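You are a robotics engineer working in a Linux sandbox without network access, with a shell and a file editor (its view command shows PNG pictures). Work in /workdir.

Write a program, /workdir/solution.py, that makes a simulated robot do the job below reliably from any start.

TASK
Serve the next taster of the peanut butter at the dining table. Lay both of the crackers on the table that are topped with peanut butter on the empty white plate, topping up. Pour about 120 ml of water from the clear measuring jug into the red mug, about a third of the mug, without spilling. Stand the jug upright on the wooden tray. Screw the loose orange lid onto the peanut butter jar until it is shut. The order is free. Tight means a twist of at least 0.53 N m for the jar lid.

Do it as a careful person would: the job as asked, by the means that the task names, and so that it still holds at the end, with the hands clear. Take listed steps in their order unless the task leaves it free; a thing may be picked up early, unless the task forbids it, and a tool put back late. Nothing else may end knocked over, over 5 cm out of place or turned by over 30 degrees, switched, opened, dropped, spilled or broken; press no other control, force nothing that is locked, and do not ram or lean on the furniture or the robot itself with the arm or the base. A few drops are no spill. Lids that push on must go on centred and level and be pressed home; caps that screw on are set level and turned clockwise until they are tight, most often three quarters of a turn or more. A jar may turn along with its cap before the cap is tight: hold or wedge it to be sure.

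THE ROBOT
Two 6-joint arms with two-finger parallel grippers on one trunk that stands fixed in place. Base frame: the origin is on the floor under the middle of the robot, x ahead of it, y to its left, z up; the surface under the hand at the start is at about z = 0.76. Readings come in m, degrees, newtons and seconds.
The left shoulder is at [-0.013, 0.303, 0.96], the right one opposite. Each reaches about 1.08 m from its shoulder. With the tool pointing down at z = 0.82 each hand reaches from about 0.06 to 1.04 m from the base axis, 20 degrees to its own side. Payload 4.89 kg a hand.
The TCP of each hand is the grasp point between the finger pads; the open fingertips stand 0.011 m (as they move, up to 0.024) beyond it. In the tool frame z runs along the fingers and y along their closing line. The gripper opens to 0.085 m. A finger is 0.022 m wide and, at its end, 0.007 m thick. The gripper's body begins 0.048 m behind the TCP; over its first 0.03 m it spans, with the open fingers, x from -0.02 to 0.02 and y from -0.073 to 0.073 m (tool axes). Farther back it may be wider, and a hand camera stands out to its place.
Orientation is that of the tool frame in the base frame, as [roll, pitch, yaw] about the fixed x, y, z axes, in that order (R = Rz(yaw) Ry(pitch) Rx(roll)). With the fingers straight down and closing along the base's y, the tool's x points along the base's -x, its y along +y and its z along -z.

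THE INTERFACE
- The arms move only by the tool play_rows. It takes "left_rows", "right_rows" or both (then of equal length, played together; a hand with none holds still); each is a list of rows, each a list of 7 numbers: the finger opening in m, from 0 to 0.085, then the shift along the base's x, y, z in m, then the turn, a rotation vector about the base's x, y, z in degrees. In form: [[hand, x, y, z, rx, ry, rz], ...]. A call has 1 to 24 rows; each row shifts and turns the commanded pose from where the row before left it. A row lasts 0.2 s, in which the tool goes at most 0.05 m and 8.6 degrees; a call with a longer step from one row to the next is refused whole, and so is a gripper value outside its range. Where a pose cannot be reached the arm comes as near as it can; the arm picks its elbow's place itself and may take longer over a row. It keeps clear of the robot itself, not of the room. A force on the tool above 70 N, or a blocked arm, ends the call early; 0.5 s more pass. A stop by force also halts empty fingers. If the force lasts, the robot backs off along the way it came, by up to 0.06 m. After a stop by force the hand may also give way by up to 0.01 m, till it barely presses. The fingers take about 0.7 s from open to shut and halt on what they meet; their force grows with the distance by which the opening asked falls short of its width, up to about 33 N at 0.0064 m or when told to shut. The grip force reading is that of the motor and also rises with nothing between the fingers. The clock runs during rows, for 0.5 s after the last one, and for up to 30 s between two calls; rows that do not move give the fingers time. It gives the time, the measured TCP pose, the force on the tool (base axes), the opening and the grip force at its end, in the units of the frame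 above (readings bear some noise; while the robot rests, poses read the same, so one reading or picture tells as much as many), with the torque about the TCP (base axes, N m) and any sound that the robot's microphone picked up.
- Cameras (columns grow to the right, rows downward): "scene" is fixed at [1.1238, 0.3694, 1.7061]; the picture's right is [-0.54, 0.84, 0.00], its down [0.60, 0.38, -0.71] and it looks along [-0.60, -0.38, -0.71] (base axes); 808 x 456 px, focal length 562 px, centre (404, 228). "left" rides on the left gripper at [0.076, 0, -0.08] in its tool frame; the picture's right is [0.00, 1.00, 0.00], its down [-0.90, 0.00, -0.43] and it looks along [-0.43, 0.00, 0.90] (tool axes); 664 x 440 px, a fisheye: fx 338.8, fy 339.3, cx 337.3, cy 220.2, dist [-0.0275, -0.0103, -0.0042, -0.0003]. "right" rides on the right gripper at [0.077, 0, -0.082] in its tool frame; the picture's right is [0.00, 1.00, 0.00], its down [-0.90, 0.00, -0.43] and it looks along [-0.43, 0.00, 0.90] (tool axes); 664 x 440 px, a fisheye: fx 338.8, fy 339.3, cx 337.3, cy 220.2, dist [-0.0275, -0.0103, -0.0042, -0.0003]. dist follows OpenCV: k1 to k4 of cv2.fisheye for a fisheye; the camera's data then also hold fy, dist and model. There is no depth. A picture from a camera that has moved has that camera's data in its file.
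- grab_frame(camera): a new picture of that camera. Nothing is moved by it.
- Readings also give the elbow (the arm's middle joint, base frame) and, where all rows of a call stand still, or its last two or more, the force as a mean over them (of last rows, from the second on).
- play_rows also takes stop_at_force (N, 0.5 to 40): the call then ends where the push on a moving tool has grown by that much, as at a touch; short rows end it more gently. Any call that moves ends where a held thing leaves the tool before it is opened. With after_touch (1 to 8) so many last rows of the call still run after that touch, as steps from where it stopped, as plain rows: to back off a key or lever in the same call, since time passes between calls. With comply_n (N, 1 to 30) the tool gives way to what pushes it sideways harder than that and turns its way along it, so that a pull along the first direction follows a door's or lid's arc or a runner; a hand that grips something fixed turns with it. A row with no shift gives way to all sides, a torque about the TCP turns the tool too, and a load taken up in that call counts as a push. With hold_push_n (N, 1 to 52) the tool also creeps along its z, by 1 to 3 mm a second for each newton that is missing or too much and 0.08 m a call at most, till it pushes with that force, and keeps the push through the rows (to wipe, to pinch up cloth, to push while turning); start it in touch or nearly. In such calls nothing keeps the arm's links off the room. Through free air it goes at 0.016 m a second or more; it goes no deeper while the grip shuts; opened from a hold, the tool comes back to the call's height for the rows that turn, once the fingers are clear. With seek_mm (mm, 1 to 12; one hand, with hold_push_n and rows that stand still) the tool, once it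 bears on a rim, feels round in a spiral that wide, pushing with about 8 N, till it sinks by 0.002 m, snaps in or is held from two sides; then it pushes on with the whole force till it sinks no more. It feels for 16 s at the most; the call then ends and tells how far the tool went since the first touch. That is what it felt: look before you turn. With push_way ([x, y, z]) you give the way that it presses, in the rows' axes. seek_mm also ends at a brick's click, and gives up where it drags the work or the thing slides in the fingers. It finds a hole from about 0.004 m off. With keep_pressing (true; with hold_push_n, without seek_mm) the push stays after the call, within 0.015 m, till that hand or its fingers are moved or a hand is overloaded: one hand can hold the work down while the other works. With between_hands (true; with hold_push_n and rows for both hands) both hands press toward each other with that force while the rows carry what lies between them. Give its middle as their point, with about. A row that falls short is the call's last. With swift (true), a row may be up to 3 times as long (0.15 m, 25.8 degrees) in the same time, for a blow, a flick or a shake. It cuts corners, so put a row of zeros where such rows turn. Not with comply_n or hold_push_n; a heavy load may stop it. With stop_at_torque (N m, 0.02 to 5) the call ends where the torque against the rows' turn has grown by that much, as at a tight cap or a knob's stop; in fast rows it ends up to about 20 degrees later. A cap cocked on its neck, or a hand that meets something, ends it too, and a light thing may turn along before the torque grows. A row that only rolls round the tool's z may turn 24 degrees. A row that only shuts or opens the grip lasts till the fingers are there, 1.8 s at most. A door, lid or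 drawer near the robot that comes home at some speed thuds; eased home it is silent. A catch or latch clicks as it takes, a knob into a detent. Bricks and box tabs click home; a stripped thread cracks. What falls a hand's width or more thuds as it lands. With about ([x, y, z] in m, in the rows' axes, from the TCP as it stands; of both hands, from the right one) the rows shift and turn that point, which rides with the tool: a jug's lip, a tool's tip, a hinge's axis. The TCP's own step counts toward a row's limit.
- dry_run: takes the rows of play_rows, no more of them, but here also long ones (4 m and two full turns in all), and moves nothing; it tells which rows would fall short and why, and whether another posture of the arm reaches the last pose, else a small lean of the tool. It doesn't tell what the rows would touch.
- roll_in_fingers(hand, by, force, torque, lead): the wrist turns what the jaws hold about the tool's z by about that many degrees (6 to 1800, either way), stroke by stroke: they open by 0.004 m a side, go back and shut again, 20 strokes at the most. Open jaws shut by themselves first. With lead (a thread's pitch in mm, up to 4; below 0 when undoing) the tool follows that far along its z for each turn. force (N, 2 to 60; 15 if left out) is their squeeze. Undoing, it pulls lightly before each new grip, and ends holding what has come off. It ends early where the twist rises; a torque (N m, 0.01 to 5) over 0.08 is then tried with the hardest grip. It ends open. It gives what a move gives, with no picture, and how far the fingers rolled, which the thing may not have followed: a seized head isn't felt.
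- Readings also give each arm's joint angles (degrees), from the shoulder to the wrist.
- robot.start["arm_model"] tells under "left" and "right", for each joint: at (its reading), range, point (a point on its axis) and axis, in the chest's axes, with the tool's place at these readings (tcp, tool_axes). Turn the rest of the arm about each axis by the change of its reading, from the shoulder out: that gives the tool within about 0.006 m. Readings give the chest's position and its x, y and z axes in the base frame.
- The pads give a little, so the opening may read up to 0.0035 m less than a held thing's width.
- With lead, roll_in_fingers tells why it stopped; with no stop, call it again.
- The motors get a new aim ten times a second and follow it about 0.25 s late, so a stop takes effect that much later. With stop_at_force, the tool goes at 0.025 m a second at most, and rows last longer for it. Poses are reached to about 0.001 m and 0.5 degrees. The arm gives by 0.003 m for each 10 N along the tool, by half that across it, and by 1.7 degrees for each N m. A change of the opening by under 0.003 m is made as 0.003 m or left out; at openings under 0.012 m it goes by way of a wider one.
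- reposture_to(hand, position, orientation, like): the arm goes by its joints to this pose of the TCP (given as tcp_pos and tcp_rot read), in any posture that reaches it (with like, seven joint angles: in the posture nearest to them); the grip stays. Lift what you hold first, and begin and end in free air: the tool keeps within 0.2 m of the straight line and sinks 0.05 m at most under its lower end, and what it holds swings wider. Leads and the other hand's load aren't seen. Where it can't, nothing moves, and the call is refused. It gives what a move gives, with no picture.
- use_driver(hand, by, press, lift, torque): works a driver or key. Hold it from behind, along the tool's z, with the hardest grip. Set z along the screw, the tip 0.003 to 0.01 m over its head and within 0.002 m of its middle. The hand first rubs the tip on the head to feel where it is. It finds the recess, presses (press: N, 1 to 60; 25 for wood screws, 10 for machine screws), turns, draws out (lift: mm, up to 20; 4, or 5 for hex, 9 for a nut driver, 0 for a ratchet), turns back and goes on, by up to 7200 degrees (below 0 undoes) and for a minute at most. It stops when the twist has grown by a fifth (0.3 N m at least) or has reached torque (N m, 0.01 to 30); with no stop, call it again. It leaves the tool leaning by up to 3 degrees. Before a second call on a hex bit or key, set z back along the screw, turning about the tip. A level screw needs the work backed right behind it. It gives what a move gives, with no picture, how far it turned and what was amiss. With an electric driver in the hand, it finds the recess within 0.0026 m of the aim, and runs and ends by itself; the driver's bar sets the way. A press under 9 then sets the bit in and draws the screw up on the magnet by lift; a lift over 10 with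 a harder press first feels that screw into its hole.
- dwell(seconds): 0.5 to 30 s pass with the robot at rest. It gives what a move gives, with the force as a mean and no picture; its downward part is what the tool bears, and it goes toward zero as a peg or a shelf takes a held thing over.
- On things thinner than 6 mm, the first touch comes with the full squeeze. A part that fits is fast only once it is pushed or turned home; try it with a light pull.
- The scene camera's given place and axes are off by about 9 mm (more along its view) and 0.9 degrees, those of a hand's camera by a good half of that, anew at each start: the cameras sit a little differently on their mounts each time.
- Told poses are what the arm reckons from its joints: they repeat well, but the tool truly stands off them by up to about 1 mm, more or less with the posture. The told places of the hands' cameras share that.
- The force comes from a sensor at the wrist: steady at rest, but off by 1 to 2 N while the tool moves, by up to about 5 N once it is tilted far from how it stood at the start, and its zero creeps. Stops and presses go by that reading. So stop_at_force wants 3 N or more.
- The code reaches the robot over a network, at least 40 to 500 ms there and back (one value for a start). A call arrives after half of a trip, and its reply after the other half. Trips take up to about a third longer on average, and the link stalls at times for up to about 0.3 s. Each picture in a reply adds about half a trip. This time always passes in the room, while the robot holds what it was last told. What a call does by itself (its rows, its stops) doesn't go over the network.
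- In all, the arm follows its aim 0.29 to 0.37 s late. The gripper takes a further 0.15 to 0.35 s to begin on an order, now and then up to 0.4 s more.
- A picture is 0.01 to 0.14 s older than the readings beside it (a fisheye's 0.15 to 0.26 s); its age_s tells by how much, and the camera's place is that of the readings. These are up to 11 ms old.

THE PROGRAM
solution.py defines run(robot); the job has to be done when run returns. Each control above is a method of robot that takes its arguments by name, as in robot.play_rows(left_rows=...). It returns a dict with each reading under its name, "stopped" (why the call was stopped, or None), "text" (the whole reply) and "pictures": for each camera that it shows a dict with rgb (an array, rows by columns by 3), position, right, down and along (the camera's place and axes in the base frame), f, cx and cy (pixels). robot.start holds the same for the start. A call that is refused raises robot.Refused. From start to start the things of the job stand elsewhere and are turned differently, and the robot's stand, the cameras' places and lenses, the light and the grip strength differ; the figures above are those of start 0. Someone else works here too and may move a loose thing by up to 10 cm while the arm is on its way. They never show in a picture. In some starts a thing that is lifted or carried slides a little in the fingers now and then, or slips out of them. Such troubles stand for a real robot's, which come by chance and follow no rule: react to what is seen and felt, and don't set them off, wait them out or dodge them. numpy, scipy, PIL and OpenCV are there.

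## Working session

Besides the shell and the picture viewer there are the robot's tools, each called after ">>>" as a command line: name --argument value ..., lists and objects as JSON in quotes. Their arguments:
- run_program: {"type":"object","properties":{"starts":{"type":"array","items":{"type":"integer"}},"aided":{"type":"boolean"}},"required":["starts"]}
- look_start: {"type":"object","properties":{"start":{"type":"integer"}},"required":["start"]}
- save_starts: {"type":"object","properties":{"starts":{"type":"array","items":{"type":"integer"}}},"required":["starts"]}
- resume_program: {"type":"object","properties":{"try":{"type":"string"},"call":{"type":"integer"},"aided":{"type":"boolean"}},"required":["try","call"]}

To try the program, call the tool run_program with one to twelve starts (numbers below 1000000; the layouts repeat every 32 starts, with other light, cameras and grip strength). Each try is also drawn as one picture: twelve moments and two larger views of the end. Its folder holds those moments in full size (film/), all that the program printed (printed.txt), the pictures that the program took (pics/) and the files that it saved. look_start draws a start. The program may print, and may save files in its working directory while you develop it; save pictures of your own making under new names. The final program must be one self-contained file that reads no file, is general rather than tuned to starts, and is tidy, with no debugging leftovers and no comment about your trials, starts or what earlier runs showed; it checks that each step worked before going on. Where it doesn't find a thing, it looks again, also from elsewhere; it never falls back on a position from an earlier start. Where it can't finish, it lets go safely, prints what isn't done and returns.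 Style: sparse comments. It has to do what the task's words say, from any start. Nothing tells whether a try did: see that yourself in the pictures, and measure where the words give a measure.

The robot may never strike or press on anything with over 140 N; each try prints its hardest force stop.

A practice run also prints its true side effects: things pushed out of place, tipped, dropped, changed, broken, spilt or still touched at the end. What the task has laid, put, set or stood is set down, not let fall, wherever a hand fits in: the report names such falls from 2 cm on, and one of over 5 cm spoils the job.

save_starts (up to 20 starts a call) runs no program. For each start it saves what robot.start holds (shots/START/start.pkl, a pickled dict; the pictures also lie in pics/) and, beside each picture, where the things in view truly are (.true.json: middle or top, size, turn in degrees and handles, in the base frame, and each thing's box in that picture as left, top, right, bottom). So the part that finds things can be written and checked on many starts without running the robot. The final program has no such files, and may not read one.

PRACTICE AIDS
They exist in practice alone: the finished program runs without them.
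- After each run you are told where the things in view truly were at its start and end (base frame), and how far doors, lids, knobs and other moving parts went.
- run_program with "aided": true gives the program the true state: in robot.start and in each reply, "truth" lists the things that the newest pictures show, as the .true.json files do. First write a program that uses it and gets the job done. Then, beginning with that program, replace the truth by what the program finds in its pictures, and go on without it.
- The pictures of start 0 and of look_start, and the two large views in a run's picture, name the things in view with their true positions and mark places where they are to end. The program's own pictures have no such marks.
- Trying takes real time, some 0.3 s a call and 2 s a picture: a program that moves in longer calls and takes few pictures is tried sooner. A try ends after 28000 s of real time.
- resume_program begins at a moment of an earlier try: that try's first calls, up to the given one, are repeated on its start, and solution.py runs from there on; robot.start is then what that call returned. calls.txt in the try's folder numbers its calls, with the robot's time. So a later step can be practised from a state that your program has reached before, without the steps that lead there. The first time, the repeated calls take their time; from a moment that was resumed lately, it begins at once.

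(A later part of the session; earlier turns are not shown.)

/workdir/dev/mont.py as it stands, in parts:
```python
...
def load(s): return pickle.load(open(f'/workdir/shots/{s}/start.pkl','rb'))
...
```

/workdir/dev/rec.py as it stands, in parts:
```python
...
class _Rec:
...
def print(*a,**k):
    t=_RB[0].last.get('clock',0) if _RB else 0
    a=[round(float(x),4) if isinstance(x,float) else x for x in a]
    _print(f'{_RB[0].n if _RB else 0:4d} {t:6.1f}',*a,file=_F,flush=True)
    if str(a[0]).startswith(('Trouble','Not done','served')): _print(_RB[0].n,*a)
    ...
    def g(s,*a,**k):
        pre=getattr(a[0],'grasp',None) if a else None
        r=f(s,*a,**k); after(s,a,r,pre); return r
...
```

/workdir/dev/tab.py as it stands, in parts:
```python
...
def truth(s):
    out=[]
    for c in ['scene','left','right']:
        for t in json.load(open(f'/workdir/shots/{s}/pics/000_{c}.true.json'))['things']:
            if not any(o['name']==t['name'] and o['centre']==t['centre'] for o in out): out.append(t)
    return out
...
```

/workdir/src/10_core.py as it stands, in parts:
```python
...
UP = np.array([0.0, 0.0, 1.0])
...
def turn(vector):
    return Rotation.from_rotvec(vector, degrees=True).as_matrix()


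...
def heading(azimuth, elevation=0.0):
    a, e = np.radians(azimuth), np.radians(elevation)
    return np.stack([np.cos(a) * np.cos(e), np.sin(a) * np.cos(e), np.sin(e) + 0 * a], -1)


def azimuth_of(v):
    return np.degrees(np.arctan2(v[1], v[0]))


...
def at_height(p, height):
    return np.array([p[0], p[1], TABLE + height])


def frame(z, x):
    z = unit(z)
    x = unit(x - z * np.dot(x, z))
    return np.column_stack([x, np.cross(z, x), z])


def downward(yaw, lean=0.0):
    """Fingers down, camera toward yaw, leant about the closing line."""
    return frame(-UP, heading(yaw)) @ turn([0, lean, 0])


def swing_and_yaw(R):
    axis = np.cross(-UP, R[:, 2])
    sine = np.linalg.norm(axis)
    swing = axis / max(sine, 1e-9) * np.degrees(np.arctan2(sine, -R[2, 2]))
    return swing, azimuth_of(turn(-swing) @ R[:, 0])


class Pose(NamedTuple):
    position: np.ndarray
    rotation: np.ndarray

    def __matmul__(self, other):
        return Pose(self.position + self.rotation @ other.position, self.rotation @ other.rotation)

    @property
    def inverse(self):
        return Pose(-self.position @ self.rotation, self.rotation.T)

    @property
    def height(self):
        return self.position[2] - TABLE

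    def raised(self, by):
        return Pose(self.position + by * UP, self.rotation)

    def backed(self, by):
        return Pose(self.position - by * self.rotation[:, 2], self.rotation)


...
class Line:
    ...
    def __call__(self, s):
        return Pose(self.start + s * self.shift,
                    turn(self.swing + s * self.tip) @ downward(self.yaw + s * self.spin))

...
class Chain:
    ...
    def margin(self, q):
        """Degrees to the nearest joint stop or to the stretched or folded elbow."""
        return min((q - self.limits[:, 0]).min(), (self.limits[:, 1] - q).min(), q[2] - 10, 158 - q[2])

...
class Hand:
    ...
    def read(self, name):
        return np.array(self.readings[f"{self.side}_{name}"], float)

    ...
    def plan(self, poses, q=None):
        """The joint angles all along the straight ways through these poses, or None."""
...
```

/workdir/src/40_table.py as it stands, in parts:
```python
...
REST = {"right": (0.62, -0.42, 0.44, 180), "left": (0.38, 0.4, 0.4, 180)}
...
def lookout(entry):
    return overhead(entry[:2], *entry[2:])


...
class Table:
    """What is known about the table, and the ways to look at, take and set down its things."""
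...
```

```bash
cd /workdir; cat dev/rec.py dev/e10.py dev/e11.py dev/fake3.py dev/data.py dev/show.py dev/tr.py; ls runs | tail -40
```

```text
# ---- dev recorder
import pickle as _pk, sys as _sys, traceback as _tb
_LOG=[]; TRUTH=[]
class _Rec:
    def __init__(s,robot): s._r=robot; s.start=robot.start; s.Refused=robot.Refused; s.last=robot.start; s.n=0; s._t(robot.start)
    now=[]
    def _t(s,r):
        for t in r.get('truth') or []:
            if 'centre' not in t: continue
            same=[o for o in TRUTH if o['name']==t['name']]
            if t['name'] in('mug','topped cracker','peanut butter dollop','teaspoon'): same=[o for o in same if apart(o['centre'],t['centre'])<.03]
            for o in same: TRUTH.remove(o)
            TRUTH.append(t)
        s.now=TRUTH
    def __getattr__(s,name):
        f=getattr(s._r,name)
        def call(**k):
            r=f(**k); s._t(r); s.n+=1
            fr=_sys._getframe(1); st=[]
            while fr and fr.f_code.co_name!='run': st.append(fr.f_code.co_name); fr=fr.f_back
            e=dict(call=name,n=s.n,stack=st[::-1],truth=r.get('truth'),opt={a:b for a,b in k.items() if 'rows' not in a},tag=getattr(s,'_tag',''))
            if name=='grab_frame':
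                p=dict(r['pictures'][k['camera']]); p['png']=cv2.imencode('.png',p.pop('rgb'))[1]; e['pic']=p
            else: s.last=r
            e['state']={a:b for a,b in s.last.items() if a not in('pictures','arm_model','truth','text')}
            _LOG.append(e); return r
        return call
    _tag=''
_print=print; _F=open('log.txt','w'); _RB=[]
def print(*a,**k):
    t=_RB[0].last.get('clock',0) if _RB else 0
    a=[round(float(x),4) if isinstance(x,float) else x for x in a]
    _print(f'{_RB[0].n if _RB else 0:4d} {t:6.1f}',*a,file=_F,flush=True)
    if str(a[0]).startswith(('Trouble','Not done','served')): _print(_RB[0].n,*a)
_NM={'cracker':'topped cracker','lid':'jar lid','jar':'peanut butter jar','plate':'snack plate','red mug':'mug','jug':'measuring jug','tray':'wooden tray','cruet stand':'pine cone'}
def _err(th):
    T=[t for t in _RB[0].now if t['name']==_NM[th.name]]
    if not T: return ''
    ax=lambda t:np.array(t['centre'])-{'mug':.019,'measuring jug':.015}.get(t['name'],0)*heading(t['yaw'])
    t=min(T,key=lambda t:apart(ax(t),th.position)); e=((th.position-ax(t))[:2]*1e3).round(1)
    return f'err {e} '+(f'{wrap(th.yaw-t["yaw"]-180*(th.name=="jug"),th.period):.1f}' if th.period else '')+(' BIG' if np.hypot(*e)>6 else '')
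def _hook(cls,name,after):
    f=getattr(cls,name)
    def g(s,*a,**k):
        pre=getattr(a[0],'grasp',None) if a else None
        r=f(s,*a,**k); after(s,a,r,pre); return r
    setattr(cls,name,g)
if 'Table' in globals():
    _hook(Table,'update',lambda s,a,r,p:print('update',a[0].name,a[0].position[:2],'off',r,'rating',round(a[0].rating,2),_err(a[0])))
    _hook(Table,'seek',lambda s,a,r,p:[print('seek',t.name,t.position[:2],round(t.rating,2),_err(t)) for t in r])
    _hook(Table,'survey',lambda s,a,r,p:print('mount',a[0].side,a[0].mount*[1e3,1e3,1e3,1,1,1]))
    _hook(Table,'take',lambda s,a,r,p:print('took',a[1].name,a[0].side,'yaw',round(a[0].yaw),'lean',round(np.linalg.norm(swing_and_yaw(a[0].pose.rotation)[0])),'w',a[0].width,'h',a[0].pose.height))
    _hook(Table,'gauge',lambda s,a,r,p:print('gauge',a[1].name,r,a[1].level,round(a[1].step,2),_err(a[1])))
    _hook(Table,'check_hold',lambda s,a,r,p:print('hold',a[0].load.name,a[0].side,((a[0].grasp.inverse@p).position*1e3).round(1),turn_vector((a[0].grasp.inverse@p).rotation).round(1)))
    _hook(Hand,'feel',lambda s,a,r,p:print('feel',s.load and s.load.name,r,'h',s.pose.height,'foot',s.load and (s.pose@s.grasp.inverse).height))
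_run=run
def run(robot):
    np.set_printoptions(precision=4,suppress=True,linewidth=170)
    _RB.append(_Rec(robot))
    try: _run(_RB[0])
    except Exception: _tb.print_exc(file=_sys.stdout)
    finally: print('end'); _pk.dump(dict(log=_LOG,model=robot.start.get('arm_model')),open('log.pkl','wb'))

def tru(name): return [t for t in TRUTH if t['name']==name]
def rel(h,tag):
    h.look(); t=tru('measuring jug')[0]; loc=(np.array(t['centre'])-h.pose.position)@h.pose.rotation
    print(tag,'loc',(loc*1e3).round(0),'yaw',round(wrap(t['yaw']-azimuth_of(h.pose.rotation[:,2]))),'tilt',t['tilt'],'w',h.width,'g',float(h.read('grasp_force')),'F',h.read('force'),'M',h.read('moment'))
def run(robot):
    table=Table(robot); R=table.right
    table.views=table.survey(R)
    (jug,)=table.seek(Jug); table.seek(Cruet); table.seek(Jar); cr=table.seek(Cracker,2)
    table.take(R,jug)
    place=standing((0.38,-0.17),170)
    table.set_down(R,place); table.settle(R,jug,lambda:overhead(jug.position,.225,120))
    def grasp(down): return Pose(np.array([-.094,0,.108]),frame(heading(-90,-down),UP))
    tool=jug.pose@grasp(10)
    R.move(tool.backed(.12).raised(.12)); R.move(tool.backed(.12)); R.look()
    R.grip(.04)
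    R.move(tool.backed(.05),pace=.5); R.look()
    R.approach(tool.backed(-.003)); rel(R,'at')
    R.grip(0); rel(R,'gripped')
    R.move(R.pose.raised(.02),pace=.2); rel(R,'lifted')
    base=R.pose; P=base@grasp(10).inverse
    for i in range(14):
        R.move(Pose(base.position+[0.05,0.1,0.02],base.rotation),pace=.35); R.move(base,pace=.35); rel(R,f'carry{i}')
        if i%4==1:
            R.move((P.raised(.04)@Pose(np.zeros(3),turn([0,35,0])))@grasp(10),pace=.4); rel(R,'tipped'); R.move(base,pace=.4)
    R.feel(.05,5); rel(R,'down'); R.grip(.04); R.move(R.pose.backed(.07),pace=.4); R.move(R.pose.raised(.15)); table.rest(R)
    # crackers
    for c,asks in zip(cr,([.0515,.051,.0505,.05,.0495,.049,.048,.047,.046,.045,.044,.042],[.051]*3+[.05]*3+[.049]*3)):
        R.grip(.072)
        table.settle(R,c,lambda:(c.pose@table.choose_grasp(R,c)).backed(.1)); tool=c.pose@table.choose_grasp(R,c)
        table.go(R,tool.backed(.1)); R.approach(tool.raised(.008)); R.feel(.02,3); R.move(Pose(at_height(tool.position,R.pose.height+.0053),tool.rotation))
        for a in asks:
            if c is cr[0]: R.grip(.0585); w0=R.width; R.grip(a+.0035)
            else: R.grip(.072)
            w1=R.width
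            try: R.grip(a)
            except Trouble as t: print('broke at',a,t); break
            print('ask',a,w1,R.width,float(R.read('grasp_force')),R.read('force'))
        R.grip(.064); R.move(R.pose.raised(.1))

def tru(name): return [t for t in TRUTH if t['name']==name]
def rel(h,tag,name='measuring jug'):
    h.look(); t=tru(name)[0]; loc=(np.array(t['centre'])-h.pose.position)@h.pose.rotation
    print(tag,(loc*1e3).round(0),round(wrap(t['yaw']-h.yaw)),'tilt',t['tilt'],'w',h.width,'g',float(h.read('grasp_force')),'Fz',h.read('force')[2])
    return t
def run(robot):
    table=Table(robot); R=table.right
    table.views=table.survey(R)
    (jug,)=table.seek(Jug); table.seek(Cruet); (jar,)=table.seek(Jar)
    table.take(R,jug)
    place=standing((0.38,-0.17),170)
    table.set_down(R,place); table.settle(R,jug,lambda:overhead(jug.position,.225,120))
    g=Pose(np.array([-.0975,0,.106]),frame(heading(-90,-20),UP)).backed(-.004)
    tool=jug.pose@g
    R.move(tool.backed(.08).raised(.12)); R.grip(.034)
    for i in range(8):
        R.move(tool.backed(.05),pace=.5); R.approach(tool); R.grip(0); rel(R,f'gripped{i}')
        R.move(R.pose.raised(.02),pace=.2); rel(R,' lifted')
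        base=R.pose
        R.move(Pose(base.position+[0.05,0.05,0.1],base.rotation),pace=.2); rel(R,' out'); R.move(base,pace=.2); rel(R,' back')
        R.feel(.05,5); rel(R,' down'); R.grip(.034); R.move(R.pose.backed(.05),pace=.4); t=rel(R,' free')
        jug.position=at_height(np.array(t['centre'])-.015*heading(t['yaw']),0); jug.yaw=t['yaw']+180; tool=jug.pose@g
    R.move(R.pose.raised(.15)); table.rest(R); R.grip(OPEN)
    table.settle(R,jar,lambda:(jar.pose@table.choose_grasp(R,jar)).backed(.1)); g=table.choose_grasp(R,jar); N='peanut butter jar'
    for i in range(10):
        tool=jar.pose@g
        R.move(tool.backed(.04),pace=.5); R.approach(tool); R.grip(0); rel(R,f'jar gripped{i}',N)
        R.move(R.pose.raised(.02),pace=.2); rel(R,' lifted',N)
        base=R.pose
        R.move(Pose(base.position+[0.0,0.0,0.02],base.rotation),pace=.04); rel(R,' out',N); R.move(base,pace=.04); rel(R,' back',N)
        R.feel(.03,3); R.grip(OPEN); t=rel(R,' free',N); R.move(R.pose.backed(.04),pace=.4)
        jar.position=at_height(t['centre'],0)
# kinematic stand-in with truth-based finders: fake3.py N... [-v] [-m]
import sys,os,pickle,glob,time,traceback; os.chdir('/workdir'); sys.path.insert(0,'dev')
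from tab import truth
for f in sorted(glob.glob('src/*.py')): exec(compile(open(f).read(),f,'exec'))
np.set_printoptions(precision=3,suppress=True,linewidth=170)
class Obj:
    def __init__(s,kind,c,yaw): s.kind=kind; s.pose=standing(c,yaw); s.by=None
class Fake:
    class Refused(Exception): pass
    def __init__(s,n):
        s.start=pickle.load(open(f'shots/{n}/start.pkl','rb')); s.st=dict(s.start); s.t=0; s.calls=0; s.pics=0
        s.arm={h:Chain(s.start['arm_model'][h],np.array([0,0,.96])) for h in('left','right')}; s.q={h:s.arm[h].rest.copy() for h in s.arm}
        s.w={h:OPEN for h in s.arm}; s.O=[]; s.screwed=0; s.mug=0; s.hold={}; s.low=(9,)
        T=truth(n); rng=s.rng=np.random.default_rng(n+int(os.environ.get('SEED',0)))
        g=lambda nm:[t for t in T if t['name']==nm and not(nm=='mug' and t['centre'][0]>.6)]
        for K,nm in((Cracker,'topped cracker'),(Jar,'peanut butter jar'),(Plate,'snack plate'),(Mug,'mug'),(Jug,'measuring jug'),(Tray,'wooden tray')):
            for t in g(nm): s.O.append(Obj(K,np.array(t['centre'])-{Mug:.019,Jug:.015}.get(K,0)*heading(t['yaw']),t['yaw']+180*(K is Jug)))
        s.O.append(Obj(Lid,np.array(g('snack plate')[0]['centre'])+[-.021,-.176,0],0)); s.O[-1].pose=s.O[-1].pose
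        s.O.append(Obj(Cruet,np.array(g('mini pumpkin')[0]['centre'])+[.239,.019,0],0)); s.up=False
        if '-m' in sys.argv:
            for _ in range(200):
                o=s.O[rng.integers(len(s.O)-1)]; p=o.pose.position+rng.uniform(.05,.1)*heading(rng.uniform(0,360)); rad=lambda k:{Tray:.15,Mug:.05}.get(k,k.radius)
                if p[0]>.2+rad(o.kind) and p[1]>s.O[-1].pose.position[1]+.13 and all(apart(p,a.pose.position)>rad(a.kind)+rad(o.kind)+.01 for a in s.O if a is not o): o.pose=Pose(p,o.pose.rotation); print('moved',o.kind.name,p); break
        s.jar0=[o for o in s.O if o.kind is Jar][0].pose
    def floor(s,o):
        for a in s.O:
            if a.kind in(Plate,Tray) and apart(a.pose.position,o.pose.position)<.08: return a.kind.floor
            if o.kind is Lid and a.kind is Jar and apart(a.pose.position,o.pose.position)<.01: return .084
        return 0
    def play_rows(s,**k):
        s.calls+=1; why=None
        for h in s.arm:
            if h+'_rows' not in k: continue
            p,R=s.arm[h].forward(s.q[h])[:2]; assert 1<=len(k[h+'_rows'])<=24
            for r in k[h+'_rows']:
                assert np.linalg.norm(r[1:4])<=.05 and np.linalg.norm(r[4:])<=8.6 and 0<=r[0]<=.085,r
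                p=p+r[1:4]; R=turn(r[4:])@R; q=s.arm[h].inverse((p,R),s.q[h]); s.t+=max(.2,np.linalg.norm(r[1:4])/.025 if 'stop_at_force' in k else 0)
                assert q is not None and s.arm[h].margin(q)>0,(h,p,q,s.q[h]); s.q[h]=q; tool=Pose(p,R)
                near=[o for o in s.O if hasattr(o.kind,'span') and np.linalg.norm((o.pose@Pose(np.array({Jug:[-.079,0,.12],Jar:[0,0,.06]}.get(o.kind,[0,0,.01])),np.eye(3))).position-p)<(.045 if o.kind is Jar else .025)]
                near.sort(key=lambda o:o.kind is not Lid)
                if s.screwed>250 and h=='right': near=[o for o in near if o.kind is Jar]
                if s.w[h] in(.072,.053,.048,.0705) and s.hold.get(h): near=[s.hold[h]]
                if near and r[0]<near[0].kind.span:
                    o=near[0]
                    if s.hold.get(h) is not o:
                        if o.kind is Lid and o.by: o.pose=o.pose@Pose(.018*UP,turn([180,0,0])); s.up=True
                        o.by=h; o.g=tool.inverse@o.pose; s.hold[h]=o
                    s.w[h]=o.kind.span
                else:
                    s.w[h]=r[0]; s.hold[h]=None
                    for o in s.O:
                        if o.by==h: o.by=None
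                held=[o for o in s.O if o.by==h]
                for o in held:
                    o.pose=tool@o.g
                    if o.kind is Lid and s.floor(o)>.05 and h=='left' and o.pose.height<.09:
                        s.screwed-=r[6]
                        if 'stop_at_torque' in k and s.screwed>260: why='torque grew by the amount asked'
                    if 'stop_at_force' in k and o.pose.height<=s.floor(o) and r[3]<0: why='force changed by as much as was asked'
                if not held and 'stop_at_force' in k and tool.height<.0155 and r[3]<0: why='force changed by as much as was asked'
                posts=[P for o in s.O if not o.by and (apart(o.pose.position,p)>.1 or o.kind is Cruet) and o.kind not in(Tray,) for P in o.kind(o.pose.position).posts]
                gap=clearance(s.arm[h].balls(q,s.w[h]),posts)
                if gap<s.low[0]: s.low=(float(round(gap,3)),h,p.round(2),[f.name for f in traceback.extract_stack()[4:-2]][-4:])
                if why: break
            s.st[h+'_tcp_pos']=list(p.round(4)); s.st[h+'_tcp_rot']=list(Rotation.from_matrix(R).as_euler('xyz',degrees=True)); s.st[h+'_joint angles']=list(np.insert(q,2,0)); s.t+=.9
            s.st[h+'_grip_width']=s.w[h]; s.st[h+'_moment']=[0,0,max(0,s.screwed-259)*.2*(s.w['left']<.08)]
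            if '-v' in sys.argv: print(h,p.round(3),q.round(0),[f.name for f in traceback.extract_stack()[4:-2]][-4:])
        return dict(s.st,stopped=why)
    def dwell(s,seconds): s.t+=seconds; s.calls+=1; return {**s.st,'left_mean force':[0,0,0],'right_mean force':[0,0,0]}
def _find(cls,views,box,count=1,away_from=()):
    out=[]
    for o in F.O:
        p=o.pose.position
        if issubclass(cls,o.kind) and box[0]<=p[0]<=box[1] and box[2]<=p[1]<=box[3] and all(apart(p,a)>.03 for a in away_from):
            t=cls(at_height(p,0),.6); t.yaw=azimuth_of(o.pose.rotation[:,0])%cls.period if cls.period else 0
            if cls is Lid: t.top_up=F.up
            out.append(t)
    return out[:count]
def _look(h): F.pics+=1; h.wait(); return None
Thing.find=classmethod(_find); Thing.fit=lambda s,v:s; Hand.look=_look; calibrate=lambda v,b:np.zeros(6); Table.check_hold=lambda s,h:None
Outline.match=lambda *a:.6
def _water(s,v):
    s.level=s.step=0
    if isinstance(s,Jug): return 410
    F.mug+=1; return 95 if F.mug==1 and '-t' in sys.argv else 120
Vessel.water=_water
_p=print
def print(*a,**k):
    if '-v' in sys.argv or str(a[0]).startswith(('Trouble','Not','moved','>')): _p(*a,**k)
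for n in [int(a) for a in sys.argv[1:] if a[0]!='-']:
    F=Fake(n); t0=time.time()
    try: run(F)
    except Exception: traceback.print_exc()
    jar=[o for o in F.O if o.kind is Jar][0].pose
    print('>',n,'time',round(F.t),'calls',F.calls,'pics',F.pics,'cpu',round(time.time()-t0),'jar',round(apart(jar[0],F.jar0[0]),3),round(np.linalg.norm(turn_vector(jar[1]@F.jar0[1].T))),'gap',F.low)
import pickle,glob,os,sys,time
os.chdir('/workdir')
for f in sorted(glob.glob('src/[123]*.py')): exec(compile(open(f).read(),f,'exec'))
np.set_printoptions(precision=4,suppress=True,linewidth=170)
class Run:
    def __init__(s,d,recal=False):
        s.dir=d; s.name=d.split('_start')[-1]; D=pickle.load(open(d+'/log.pkl','rb')); s.log=D['log']; s.shots=[e for e in s.log if 'pic' in e]
        s.truth=[]
        for e in s.log:
            for t in e['truth'] or []:
                if 'centre' in t and not any(o['name']==t['name'] and apart(o['centre'],t['centre'])<.03 for o in s.truth): s.truth.append(t)
        f=d+'/mount.pkl'
        if recal or not os.path.exists(f):
            s.mount={h:np.zeros(6) for h in('left','right')}
            s.mount={h:calibrate([s.view(e) for e in s.shots if e['opt']['camera']==h and(e['tag'] not in('','plate') or 'survey' in e['stack'])],b) for h,b in(('right',(.3,.9,-.58,.1)),('left',(.2,.8,-.35,.35)))}
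            pickle.dump(s.mount,open(f,'wb'))
        s.mount=pickle.load(open(f,'rb'))
    def view(s,e):
        p=dict(e['pic']); p['rgb']=cv2.imdecode(p['png'],1); v=View(p,s.mount[e['opt']['camera']]); v.e=e; return v
    def views(s,tag,cam=None): return [s.view(e) for e in s.shots if (e['tag']==tag or tag in e['stack']) and cam in(None,e['opt']['camera'])]
    def T(s,name): return [t for t in s.truth if t['name']==name and not(name=='mug' and t['centre'][0]>.6)]
    def axis(s,name):
        t=s.T(name)[0]; return np.array(t['centre'])-{'mug':.019,'measuring jug':.015}.get(name,0)*heading(t['yaw'])
def runs(pat='014',**k): return [Run(d,**k) for d in sorted(glob.glob(f'runs/{pat}_start*'))]
def ortho(v,c,w,h,n=150):
    g=Grid((c[0]-w,c[0]+w,c[1]-w,c[1]+w),2*w/n); return np.ascontiguousarray(v.sample(g.points(h),v.rgb)[0][:n,:n][::-1,::-1,::-1])
def sheet(ims,cols,out='out/a.png'):
    H=max(i.shape[0] for i in ims); W=max(i.shape[1] for i in ims)
    ims=[cv2.copyMakeBorder(i if i.ndim==3 else cv2.cvtColor(i,8),0,H-i.shape[0]+2,0,W-i.shape[1]+2,0) for i in ims]
    while len(ims)%cols: ims.append(ims[0]*0)
    cv2.imwrite(out,np.vstack([np.hstack(ims[i:i+cols]) for i in range(0,len(ims),cols)]))
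def lab(im,t): im=np.ascontiguousarray(im); cv2.putText(im,str(t),(3,13),0,.45,(0,200,0),1); return im
def white(v):
    l=v.log[v.valid>0][::7]; g=l.mean(1); return np.median(l[g>=np.percentile(g,70)],0)
def aligned(v,c,yaw,w,h,n=200,im=None):
    u=np.linspace(w,-w,n); P=at_height(c,h)+u[:,None,None]*heading(yaw)+u[None,:,None]*heading(yaw+90)
    return v.sample(P,im)
def show(l,gain=1): return np.clip(np.exp(l*gain)*200,0,255).astype(np.uint8)[...,::-1]
NAMES={Cracker:'topped cracker',Lid:'jar lid',Jar:'peanut butter jar',Plate:'snack plate',Mug:'mug',Jug:'measuring jug',Tray:'wooden tray'}
def tpose(K,t):
    c=np.array(t['centre'])-{'mug':.019,'measuring jug':.015}.get(t['name'],0)*heading(t['yaw']); return c,t['yaw']+180*(K is Jug)
def report(K,V,box,truths):
    """best true and best false rating, and fit error"""
    pad=K.radius+.02; o=Overlay(V,np.add(box,[-pad,pad,-pad,pad]),K.cell); S=K.rate(o); x,y=o.grid.x,o.grid.y
    S[(x<box[0])|(x>box[1])|(y<box[2])|(y>box[3])]=0; pk=o.peaks(S,4,K.radius); T=[tpose(K,t) for t in truths]; s=''
    for c,yaw in T:
        if not(box[0]<c[0]<box[1] and box[2]<c[1]<box[3]): continue
        m=[(a,p) for a,p in pk if apart(p,c)<.025 and a>0]
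        if not m: s+='MISS '; continue
        f=K(m[0][1]).fit(V); d=(f.position-c)*1e3; s+=f'{m[0][0]:.2f}({d[0]:.0f},{d[1]:.0f}'+(f',{wrap(f.yaw-yaw,K.period):.0f}°' if K.period else '')+') '
    fa=[(a,p) for a,p in pk if all(apart(p,c)>=.025 for c,_ in T)]
    return s+(f'f{fa[0][0]:.2f}'+(f'@{fa[0][1][:2].round(2)}' if fa[0][0]>K.sure else '') if fa else '')
# show.py rundir n0 n1 [cols] : pictures and readings of calls n0..n1
import sys; exec(open('/workdir/dev/data.py').read())
import pickle
d=sys.argv[1]; n0,n1=int(sys.argv[2]),int(sys.argv[3]); cols=int(sys.argv[4]) if len(sys.argv)>4 else 3
L=pickle.load(open(d+'/log.pkl','rb'))['log']; ims=[]
for e in L:
    if not n0<=e['n']<=n1: continue
    s=e['state']
    print(e['n'],round(s['clock'],1),e['call'],'>'.join(x for x in e['stack'] if x not in('attempt','do','play','sweep','call'))[-50:],e['opt'],end=' ')
    if 'pic' in e:
        ims.append(lab(cv2.imdecode(e['pic']['png'],1)[...,::-1],f"{e['n']} {e['opt']['camera']}")); 
        print([(t['name'],t['centre'],t['yaw']) for t in e['truth'] or [] if t['name'] in('jar lid','peanut butter jar')] if '-t' in sys.argv else '')
    else:
        print(*[f"\n      {h[0]} {np.array(s[h+'_tcp_pos'])} {s[h+'_tcp_rot']} w{s[h+'_grip_width']} F{s[h+'_force']} M{s[h+'_moment']}" for h in('left','right') if '-'+h[0] in sys.argv],s.get('stopped') or '')
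if ims: sheet(ims,min(cols,len(ims)))
# tr.py rundir n0 n1 hand [truthname]: one line per call
import sys,pickle,numpy as np
d,n0,n1,h=sys.argv[1],int(sys.argv[2]),int(sys.argv[3]),sys.argv[4]; nm=sys.argv[5] if len(sys.argv)>5 else None
for e in pickle.load(open(d+'/log.pkl','rb'))['log']:
    if not n0<=e['n']<=n1: continue
    s=e['state']; st='>'.join(x for x in e['stack'] if x not in('attempt','do','play','sweep','call','g','move','wait'))[-26:]
    if 'pic' in e: print(e['n'],'pic',[(t['centre'],t['yaw'],t.get('tilt')) for t in e['truth'] or [] if t['name']==nm]); continue
    extra={k:v for k,v in s.items() if 'sound' in k or 'heard' in k}
    print(e['n'],round(s['clock'],1),st,s[h+'_tcp_pos'],s[h+'_tcp_rot'],'w',s[h+'_grip_width'],'g',s[h+'_grasp_force'],'F',s[h+'_force'],'M',s[h+'_moment'],(s.get('stopped') or '')[:70],extra or '')
003_start0
004_start0
005_start0
006_start0
007_start0
008_start0
009_start0
010_start0
011_start0
012_start0
013_start0
014_start33
014_start34
014_start37
014_start38
014_start40
014_start42
014_start45
014_start46
014_start55
014_start56
014_start59
014_start63
015_start0
015_start1
016_start2
016_start3
016_start4
016_start5
016_start6
016_start7
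017_start3
017_start6
018_start3
018_start5
018_start7
```

View /workdir/start0/pics/000_scene.png

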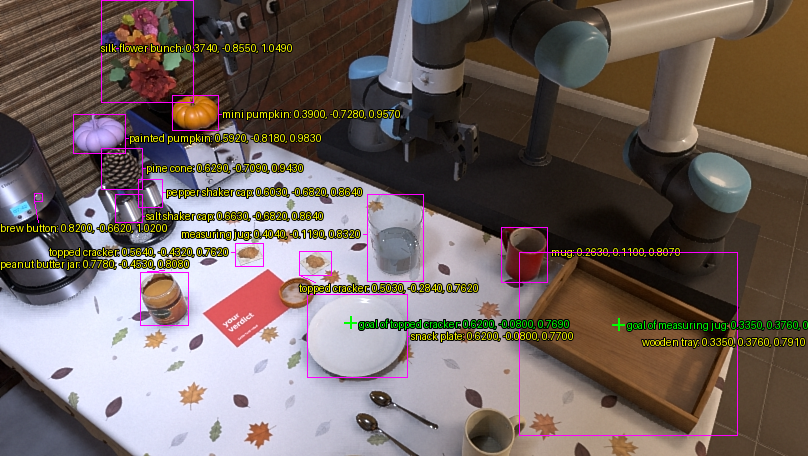

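```bash
cd /workdir; cp -r src out/src_ctx4; python3 - <<'E'
import re
p='src/10_core.py'; s=open(p).read()
old=s[s.index('def swing_and_yaw(R):'):s.index('class Pose(NamedTuple):')]
new='''def swing_and_yaw(R):
    """Splits an orientation into a yaw and a swing from straight down, given in the yawed axes."""
    axis = np.cross(-UP, R[:, 2])
    sine = np.linalg.norm(axis)
    swing = axis / max(sine, 1e-9) * np.degrees(np.arctan2(sine, -R[2, 2]))
    yaw = azimuth_of(turn(-swing) @ R[:, 0])
    return swing @ turn(yaw * UP), yaw


'''
s=s.replace(old,new)
s=s.replace('''                    turn(self.swing + s * self.tip) @ downward(self.yaw + s * self.spin))''','''                    turn((self.yaw + s * self.spin) * UP) @ turn(self.swing + s * self.tip) @ downward(0))''')
open(p,'w').write(s)
E
cat dev/tab.py; cat > dev/k4.py <<'E'
import sys,pickle,glob,os; os.chdir('/workdir'); sys.path.insert(0,'dev')
from tab import truth
for f in sorted(glob.glob('src/[1234]*.py')): exec(compile(open(f).read(),f,'exec'))
class Rb: start=pickle.load(open('shots/0/start.pkl','rb'))
t=Table(Rb); R=t.right
q0=R.plan([lookout(REST['right'])])[-1]
for lean in (20,30):
  print('lean',lean)
  for y in (-.4,-.3,-.2,-.1,0,.1,.3,.4,.5):
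    s=f'{y:5.2f} '
    for x in (.25,.33,.41,.49,.57):
        for az in range(-90,211,15):
            P=Pose(at_height((x,y),.106),frame(heading(az,-lean),UP))
            a=R.plan([P.backed(.06).raised(.1),P.backed(.06),P],q0)
            s+='.' if not a else str(int(min(min(R.chain.margin(q) for q in a[-4:])//5,9)))
        s+=' | '
    print(s)
E
python3 dev/k4.py
```

```text
import json, pickle, numpy as np
from collections import defaultdict
def truth(s):
    out=[]
    for c in ['scene','left','right']:
        for t in json.load(open(f'/workdir/shots/{s}/pics/000_{c}.true.json'))['things']:
            if not any(o['name']==t['name'] and o['centre']==t['centre'] for o in out): out.append(t)
    return out
if __name__=='__main__':
    by=defaultdict(list)
    for s in range(32):
        for t in truth(s): by[t['name']].append((s,t))
    print({k:len(v) for k,v in by.items()})
    for n in ['measuring jug','mug','peanut butter jar','snack plate','wooden tray','topped cracker']:
        print(n)
        for s,t in by[n]: print(' ',s,*t['centre'],'|',*t['size'],'|',t['yaw'],t['foot_top_z'][0],t.get('handles','') if n!='wooden tray' else '')
lean 20
-0.40 ..................... | 31.........2356788988 | 321.......13578999999 | 2222.....035799999999 | 22231....257999987678 | 
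-0.30 ..................... | 5420........235678999 | 43210......2467999999 | 422220....13689999999 | 322320....36899997556 | 
-0.20 87531........02457889 | 753210......034689999 | 642221.....0357999999 | 5322320....2579999988 | 532242..1..57999963.. | 
-0.10 9864221......02468999 | 8643221......25799999 | 75322320....257999999 | 6432241....2479999754 | 6422231.....799984... | 
 0.00 986432231....03589999 | 975322320...035899998 | 76422241....258999964 | 45322330.02.5799973.. | .5322420.03.79996.... | 
 0.10 3675322320.1124799996 | .56422231..224699995. | .35322320.034699994.. | ..422241..13689983... | ..322331..1489993.... | 
 0.30 ....322331..148998... | ....322420.0259993... | ....21331..136996.... | ....22320..13798..... | ....22420.024892..... | 
 0.40 ......2331..13699.... | .....22420..14895.... | .....2241..02598..... | .....2331..12684..... | ......220..1365...... | 
 0.50 .......331..02583.... | .......320..1365..... | .......120..1451..... | ........1..023....... | ...........01........ | 
lean 30
-0.40 ..................... | 20.........1345677877 | 421.......13568999999 | 4431.....025799999999 | 44432...0247999999889 | 
-0.30 ..................... | 531.........134678888 | 5431.......1357899999 | 54431.....13579999999 | 544531..0135899999778 | 
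-0.20 76431........02356788 | 86531.......024678999 | 754421.....0246899999 | 6544420...02479999999 | 6444530.1125799998655 | 
-0.10 9865421.......2467999 | 9754431......24689999 | 86544320....247999999 | 7544452.0012479999976 | 7544452.03357999963.. | 
 0.00 997544421....03579999 | 986544421...035799999 | 97544452.011357999986 | 76544541.1335799996.. | 36444530.146799983... | 
 0.10 6886444530.1124799998 | 477544452.02346999975 | .66444531.144699996.. | .35444520.25799996... | ..544541.02599995.... | 
 0.30 ....544541.02599993.. | ....444631.1379995... | ....44452..148997.... | ....44541.025999..... | ....34631.036994..... | 
 0.40 .....34542..248993... | .....44531.025996.... | .....44530.13698..... | .....2542..14784..... | ......441..2575...... | 
 0.50 .......5520.14783.... | .......441..2585..... | .......331.0255...... | ........20.1340...... | ...........12........ | 
```

```bash
cd /workdir; python3 - <<'E'
import sys; sys.path.insert(0,'dev')
from tab import truth
import numpy as np
for n in range(32):
    T=truth(n); g=lambda nm:[t for t in T if t['name']==nm]
    f=lambda t:f"({t['centre'][0]:.2f},{t['centre'][1]:.2f},{t['yaw']:4.0f})"
    print(n,*[nm[:3]+':'+''.join(f(t) for t in g(nm)) for nm in('measuring jug','mug','wooden tray','snack plate','peanut butter jar','mini pumpkin')])
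E
```

```text
0 mea:(0.40,-0.12,  58) mug:(0.26,0.11,-115) woo:(0.34,0.38, -95) sna:(0.62,-0.08,-180) pea:(0.78,-0.45, 126) min:(0.39,-0.73,-160)
1 mea:(0.34,-0.33,  -5) mug:(0.33,0.08,-165)(0.73,0.20, 150) woo:(0.42,0.36, -39) sna:(0.67,-0.13,-180) pea:(0.83,-0.36,-112) min:(0.44,-0.78,-160)
2 mea:(0.33,-0.27,  59) mug:(0.30,0.04,  31) woo:(0.44,0.35, -95) sna:(0.62,-0.13, 180) pea:(0.62,-0.45,-141) min:(0.39,-0.78,-160)
3 mea:(0.37,-0.16, -98) mug:(0.32,0.18, 131) woo:(0.35,0.42,-177) sna:(0.62,-0.08, 180) pea:(0.64,-0.55, -63) min:(0.39,-0.73,-160)
4 mea:(0.34,-0.29,-164) mug:(0.27,0.07, 144) woo:(0.37,0.33,-169) sna:(0.62,-0.08, 180) pea:(0.72,-0.51, 146) min:(0.39,-0.73,-160)
5 mea:(0.41,-0.22, 101) mug:(0.38,0.12, -15) woo:(0.45,0.33,  -6) sna:(0.67,-0.03, 180) pea:(0.89,-0.20,  35) min:(0.44,-0.68,-160)
6 mea:(0.32,-0.21, 117) mug:(0.31,-0.00,-131) woo:(0.43,0.42, -43) sna:(0.67,-0.08, 180) pea:(0.69,-0.39,   9) min:(0.44,-0.73,-160)
7 mea:(0.34,-0.15,  -3) mug:(0.35,0.11, -80)(0.73,0.30, 150) woo:(0.43,0.37, 158) sna:(0.67,-0.03, 180) pea:(0.75,-0.24, -67) min:(0.44,-0.68,-160)
8 mea:(0.42,-0.08,  92) mug:(0.43,0.20,-107)(0.73,0.26, 150) woo:(0.40,0.44, 169) sna:(0.67,-0.08,-180) pea:(0.84,-0.15, 113) min:(0.44,-0.73,-160)
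9 mea:(0.28,-0.10, 148) mug:(0.26,0.08, -57) woo:(0.36,0.34, 171) sna:(0.62,-0.13,-180) pea:(0.74,-0.43,  73) min:(0.39,-0.78,-160)
10 mea:(0.40,-0.06,  11) mug:(0.28,0.09,  13) woo:(0.40,0.45, -10) sna:(0.62,-0.08,-180) pea:(0.53,-0.46, -25) min:(0.39,-0.73,-160)
11 mea:(0.37,-0.32, 171) mug:(0.40,0.15, 129)(0.69,0.26, 150) woo:(0.42,0.43,-179) sna:(0.62,-0.08,-180) pea:(0.77,-0.37, 141) min:(0.39,-0.73,-160)
12 mea:(0.49,-0.12,  90) mug:(0.43,0.07, 116) woo:(0.42,0.39, 170) sna:(0.67,-0.08,-180) pea:(0.75,-0.34,  68) min:(0.44,-0.73,-160)
13 mea:(0.39,-0.13,-160) mug:(0.34,0.12,  29) woo:(0.44,0.43,  91) sna:(0.62,-0.08,-180) pea:(0.57,-0.53,  67) min:(0.39,-0.73,-160)
14 mea:(0.45,-0.18, -89) mug:(0.41,0.19, -95) woo:(0.49,0.48,-112) sna:(0.77,0.07, 180) pea:(0.82,-0.31, -61) min:(0.54,-0.58,-160)
15 mea:(0.38,-0.21,  94) mug:(0.44,0.10,-121) woo:(0.41,0.44,-170) sna:(0.62,-0.08,-180) pea:(0.80,-0.32, -38) min:(0.39,-0.73,-160)
16 mea:(0.35,-0.31,  49) mug:(0.44,-0.01,  -6) woo:(0.40,0.38,  96) sna:(0.62,-0.13, 180) pea:(0.75,-0.40,  99) min:(0.39,-0.78,-160)
17 mea:(0.27,-0.09,  19) mug:(0.33,0.18, 117)(0.69,0.30, 150) woo:(0.38,0.48,  90) sna:(0.62,-0.03,-180) pea:(0.70,-0.45,-162) min:(0.39,-0.68,-160)
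18 mea:(0.38,-0.16, 104) mug:(0.31,0.07,  98)(0.73,0.26, 150) woo:(0.41,0.36, -15) sna:(0.67,-0.08, 180) pea:(0.72,-0.44,  47) min:(0.44,-0.73,-160)
19 mea:(0.27,-0.19,   2) mug:(0.31,0.02, 168) woo:(0.41,0.42, 110) sna:(0.62,-0.08,-180) pea:(0.78,-0.31,  10) min:(0.39,-0.73,-160)
20 mea:(0.39,-0.29,  84) mug:(0.31,-0.01, 143) woo:(0.41,0.34, 127) sna:(0.67,-0.08,-180) pea:(0.75,-0.46,  32) min:(0.44,-0.73,-160)
21 mea:(0.31,-0.06,  89) mug:(0.30,0.15, -65) woo:(0.36,0.48,-104) sna:(0.62,-0.03, 180) pea:(0.82,-0.37,  49) min:(0.39,-0.68,-160)
22 mea:(0.36,-0.12,  56) mug:(0.31,0.06, 179) woo:(0.39,0.44,-177) sna:(0.62,-0.03,-180) pea:(0.79,-0.34,  37) min:(0.39,-0.68,-160)
23 mea:(0.36,-0.27,  98) mug:(0.36,0.15,-172) woo:(0.41,0.41,  81) sna:(0.62,-0.03,-180) pea:(0.68,-0.52,  25) min:(0.39,-0.68,-160)
24 mea:(0.30,-0.37, -43) mug:(0.37,0.05,-177)(0.69,0.20, 150) woo:(0.30,0.34, -93) sna:(0.62,-0.13, 180) pea:(0.80,-0.18,  21) min:(0.39,-0.78,-160)
25 mea:(0.45,-0.14,-165) mug:(0.41,0.16, -93) woo:(0.42,0.42,  31) sna:(0.67,-0.08, 180) pea:(0.82,-0.35, -10) min:(0.44,-0.73,-160)
26 mea:(0.30,-0.18,  30) mug:(0.31,0.04, -14)(0.69,0.26, 150) woo:(0.41,0.32, 176) sna:(0.62,-0.08, 180) pea:(0.53,-0.43, -54) min:(0.39,-0.73,-160)
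27 mea:(0.44,-0.17,  91) mug:(0.37,0.09, -70) woo:(0.49,0.39, -90) sna:(0.67,-0.08, 180) pea:(0.56,-0.48, -91) min:(0.44,-0.73,-160)
28 mea:(0.43,-0.14,-101) mug:(0.44,0.08,-113) woo:(0.44,0.39,-126) sna:(0.67,-0.08,-180) pea:(0.73,-0.42, 100) min:(0.44,-0.73,-160)
29 mea:(0.33,-0.26, -77) mug:(0.44,0.08, 131) woo:(0.39,0.39,  18) sna:(0.62,-0.03, 180) pea:(0.68,-0.46,-151) min:(0.39,-0.68,-160)
30 mea:(0.34,-0.22,  66) mug:(0.43,0.06, 112) woo:(0.43,0.44,-167) sna:(0.67,-0.08,-180) pea:(0.70,-0.39,  43) min:(0.44,-0.73,-160)
31 mea:(0.38,-0.18, 127) mug:(0.38,0.16, -61) woo:(0.47,0.44, -82) sna:(0.62,-0.04, -90) pea:(0.92,-0.37,  99) min:(0.44,-0.68,-160)
```

```bash
cd /workdir; cat > dev/k5.py <<'E'
exec(open('/workdir/dev/k4.py').read().split('for lean')[0])
np.set_printoptions(precision=1,suppress=True,linewidth=170)
print(R.chain.limits.T, t.left.chain.limits.T, q0)
for x,y in((.41,.1),(.41,.4),(.38,-.17)):
  for az in range(-30,181,15):
    P=Pose(at_height((x,y),.106),frame(heading(az,-20),UP))
    a=R.plan([Pose(P.raised(.1).position,downward(az)),P.backed(.06).raised(.1),P],q0); b=R.plan([P.raised(.1),P],q0)
    print(x,y,az,a and a[-1],b and b[-1])
E
python3 dev/k5.py
```

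```text
[[-170.  -95.    2.  -66. -170. -175.]
 [ 170.  112.  164.  273.  170.  175.]] [[-170.  -95.    2.  -66. -170. -175.]
 [ 170.  112.  164.  273.  170.  175.]] [-13.8   7.6  73.5  81.1  90.  -13.8]
0.41 0.1 -30 [ 64.6  42.9  97.2 127.8 159.5 -76.9] [ 64.6  42.9  97.2 127.8 159.5 -76.9]
0.41 0.1 -15 [  64.3   46.7  106.   179.8  157.4 -119. ] [  64.3   46.7  106.   179.8  157.4 -119. ]
0.41 0.1 0 [  62.2   49.1  110.8  212.   146.2 -147. ] [  62.2   49.1  110.8  212.   146.2 -147. ]
0.41 0.1 15 [  58.    48.9  117.   229.5  129.8 -162.3] [  58.    48.9  117.   229.5  129.8 -162.3]
0.41 0.1 30 [  51.4   48.3  123.   239.9  110.  -172.4] [  51.4   48.3  123.   239.9  110.  -172.4]
0.41 0.1 45 None None
0.41 0.1 60 [ 34.3  47.5 128.6 244.1  65.9 170.6] [ 34.3  47.5 128.6 244.1  65.9 170.6]
0.41 0.1 75 [ 27.2  46.8 127.5 235.9  45.9 159.3] [ 27.2  46.8 127.5 235.9  45.9 159.3]
0.41 0.1 90 [ 22.8  44.8 125.2 216.8  30.  140.9] [ 22.8  44.8 125.2 216.8  30.  140.9]
0.41 0.1 105 [ 21.   38.7 122.3 177.   20.8 107.1] [ 21.   38.7 122.3 177.   20.8 107.1]
0.41 0.1 120 [ 21.2  34.  112.  123.1  21.8  65.5] [ 21.2  34.  112.  123.1  21.8  65.5]
0.41 0.1 135 [22.7 37.9 96.6 88.3 29.6 39.9] [22.7 37.9 96.6 88.3 29.6 39.9]
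0.41 0.1 150 [25.3 44.4 81.7 68.6 39.4 26.3] [25.3 44.4 81.7 68.6 39.4 26.3]
0.41 0.1 165 [28.5 51.3 67.3 55.2 49.7 18. ] [28.5 51.3 67.3 55.2 49.7 18. ]
0.41 0.1 180 [32.1 58.2 53.3 44.7 60.1 12.1] [32.1 58.2 53.3 44.7 60.1 12.1]
0.41 0.4 -30 None None
0.41 0.4 -15 None [ 72.9  74.8  35.  115.6 159.9 -96.1]
0.41 0.4 0 None [  72.2   72.7   48.3  161.   153.5 -133.2]
0.41 0.4 15 None [  70.3   69.8   58.4  185.6  140.6 -153.7]
0.41 0.4 30 None [  67.1   66.1   68.3  199.9  124.5 -165.5]
0.41 0.4 45 None None
0.41 0.4 60 None None
0.41 0.4 75 None [ 52.6  61.5  80.1 210.1  69.  172. ]
0.41 0.4 90 None [ 48.2  62.4  77.1 203.5  51.2 163. ]
0.41 0.4 105 None [ 45.1  63.7  71.9 189.7  35.6 149.5]
0.41 0.4 120 None [ 43.4  63.8  66.4 162.7  23.9 124.9]
0.41 0.4 135 None [ 43.   63.7  55.4 113.5  20.1  84.1]
0.41 0.4 150 None None
0.41 0.4 165 None None
0.41 0.4 180 None None
0.38 -0.17 -30 [  50.9   36.8  141.2  201.4  158.1 -115.1] [  50.9   36.8  141.2  201.4  158.1 -115.1]
0.38 -0.17 -15 [  47.7   45.9  144.6  242.1  146.6 -146.5] [  47.7   45.9  144.6  242.1  146.6 -146.5]
0.38 -0.17 0 None [  39.5   52.   150.   266.7  126.7 -164.2]
0.38 -0.17 15 None None
0.38 -0.17 30 None None
0.38 -0.17 45 None None
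0.38 -0.17 60 None None
0.38 -0.17 75 None None
0.38 -0.17 90 [-20.6   9.2 148.  113.1  28.4  42.2] [-20.6   9.2 148.  113.1  28.4  42.2]
0.38 -0.17 105 [-16.1  14.4 136.2  95.8  36.4  29.6] [-16.1  14.4 136.2  95.8  36.4  29.6]
0.38 -0.17 120 [-10.9  20.  125.5  84.6  44.7  21.6] [-10.9  20.  125.5  84.6  44.7  21.6]
0.38 -0.17 135 [ -5.4  25.3 115.8  76.4  53.2  15.8] [ -5.4  25.3 115.8  76.4  53.2  15.8]
0.38 -0.17 150 [  0.3  30.  107.2  70.   61.7  11.3] [  0.3  30.  107.2  70.   61.7  11.3]
0.38 -0.17 165 [ 6.  33.9 99.8 65.  70.3  7.5] [ 6.  33.9 99.8 65.  70.3  7.5]
0.38 -0.17 180 [11.7 37.  93.9 61.3 79.   4. ] [11.7 37.  93.9 61.3 79.   4. ]
```

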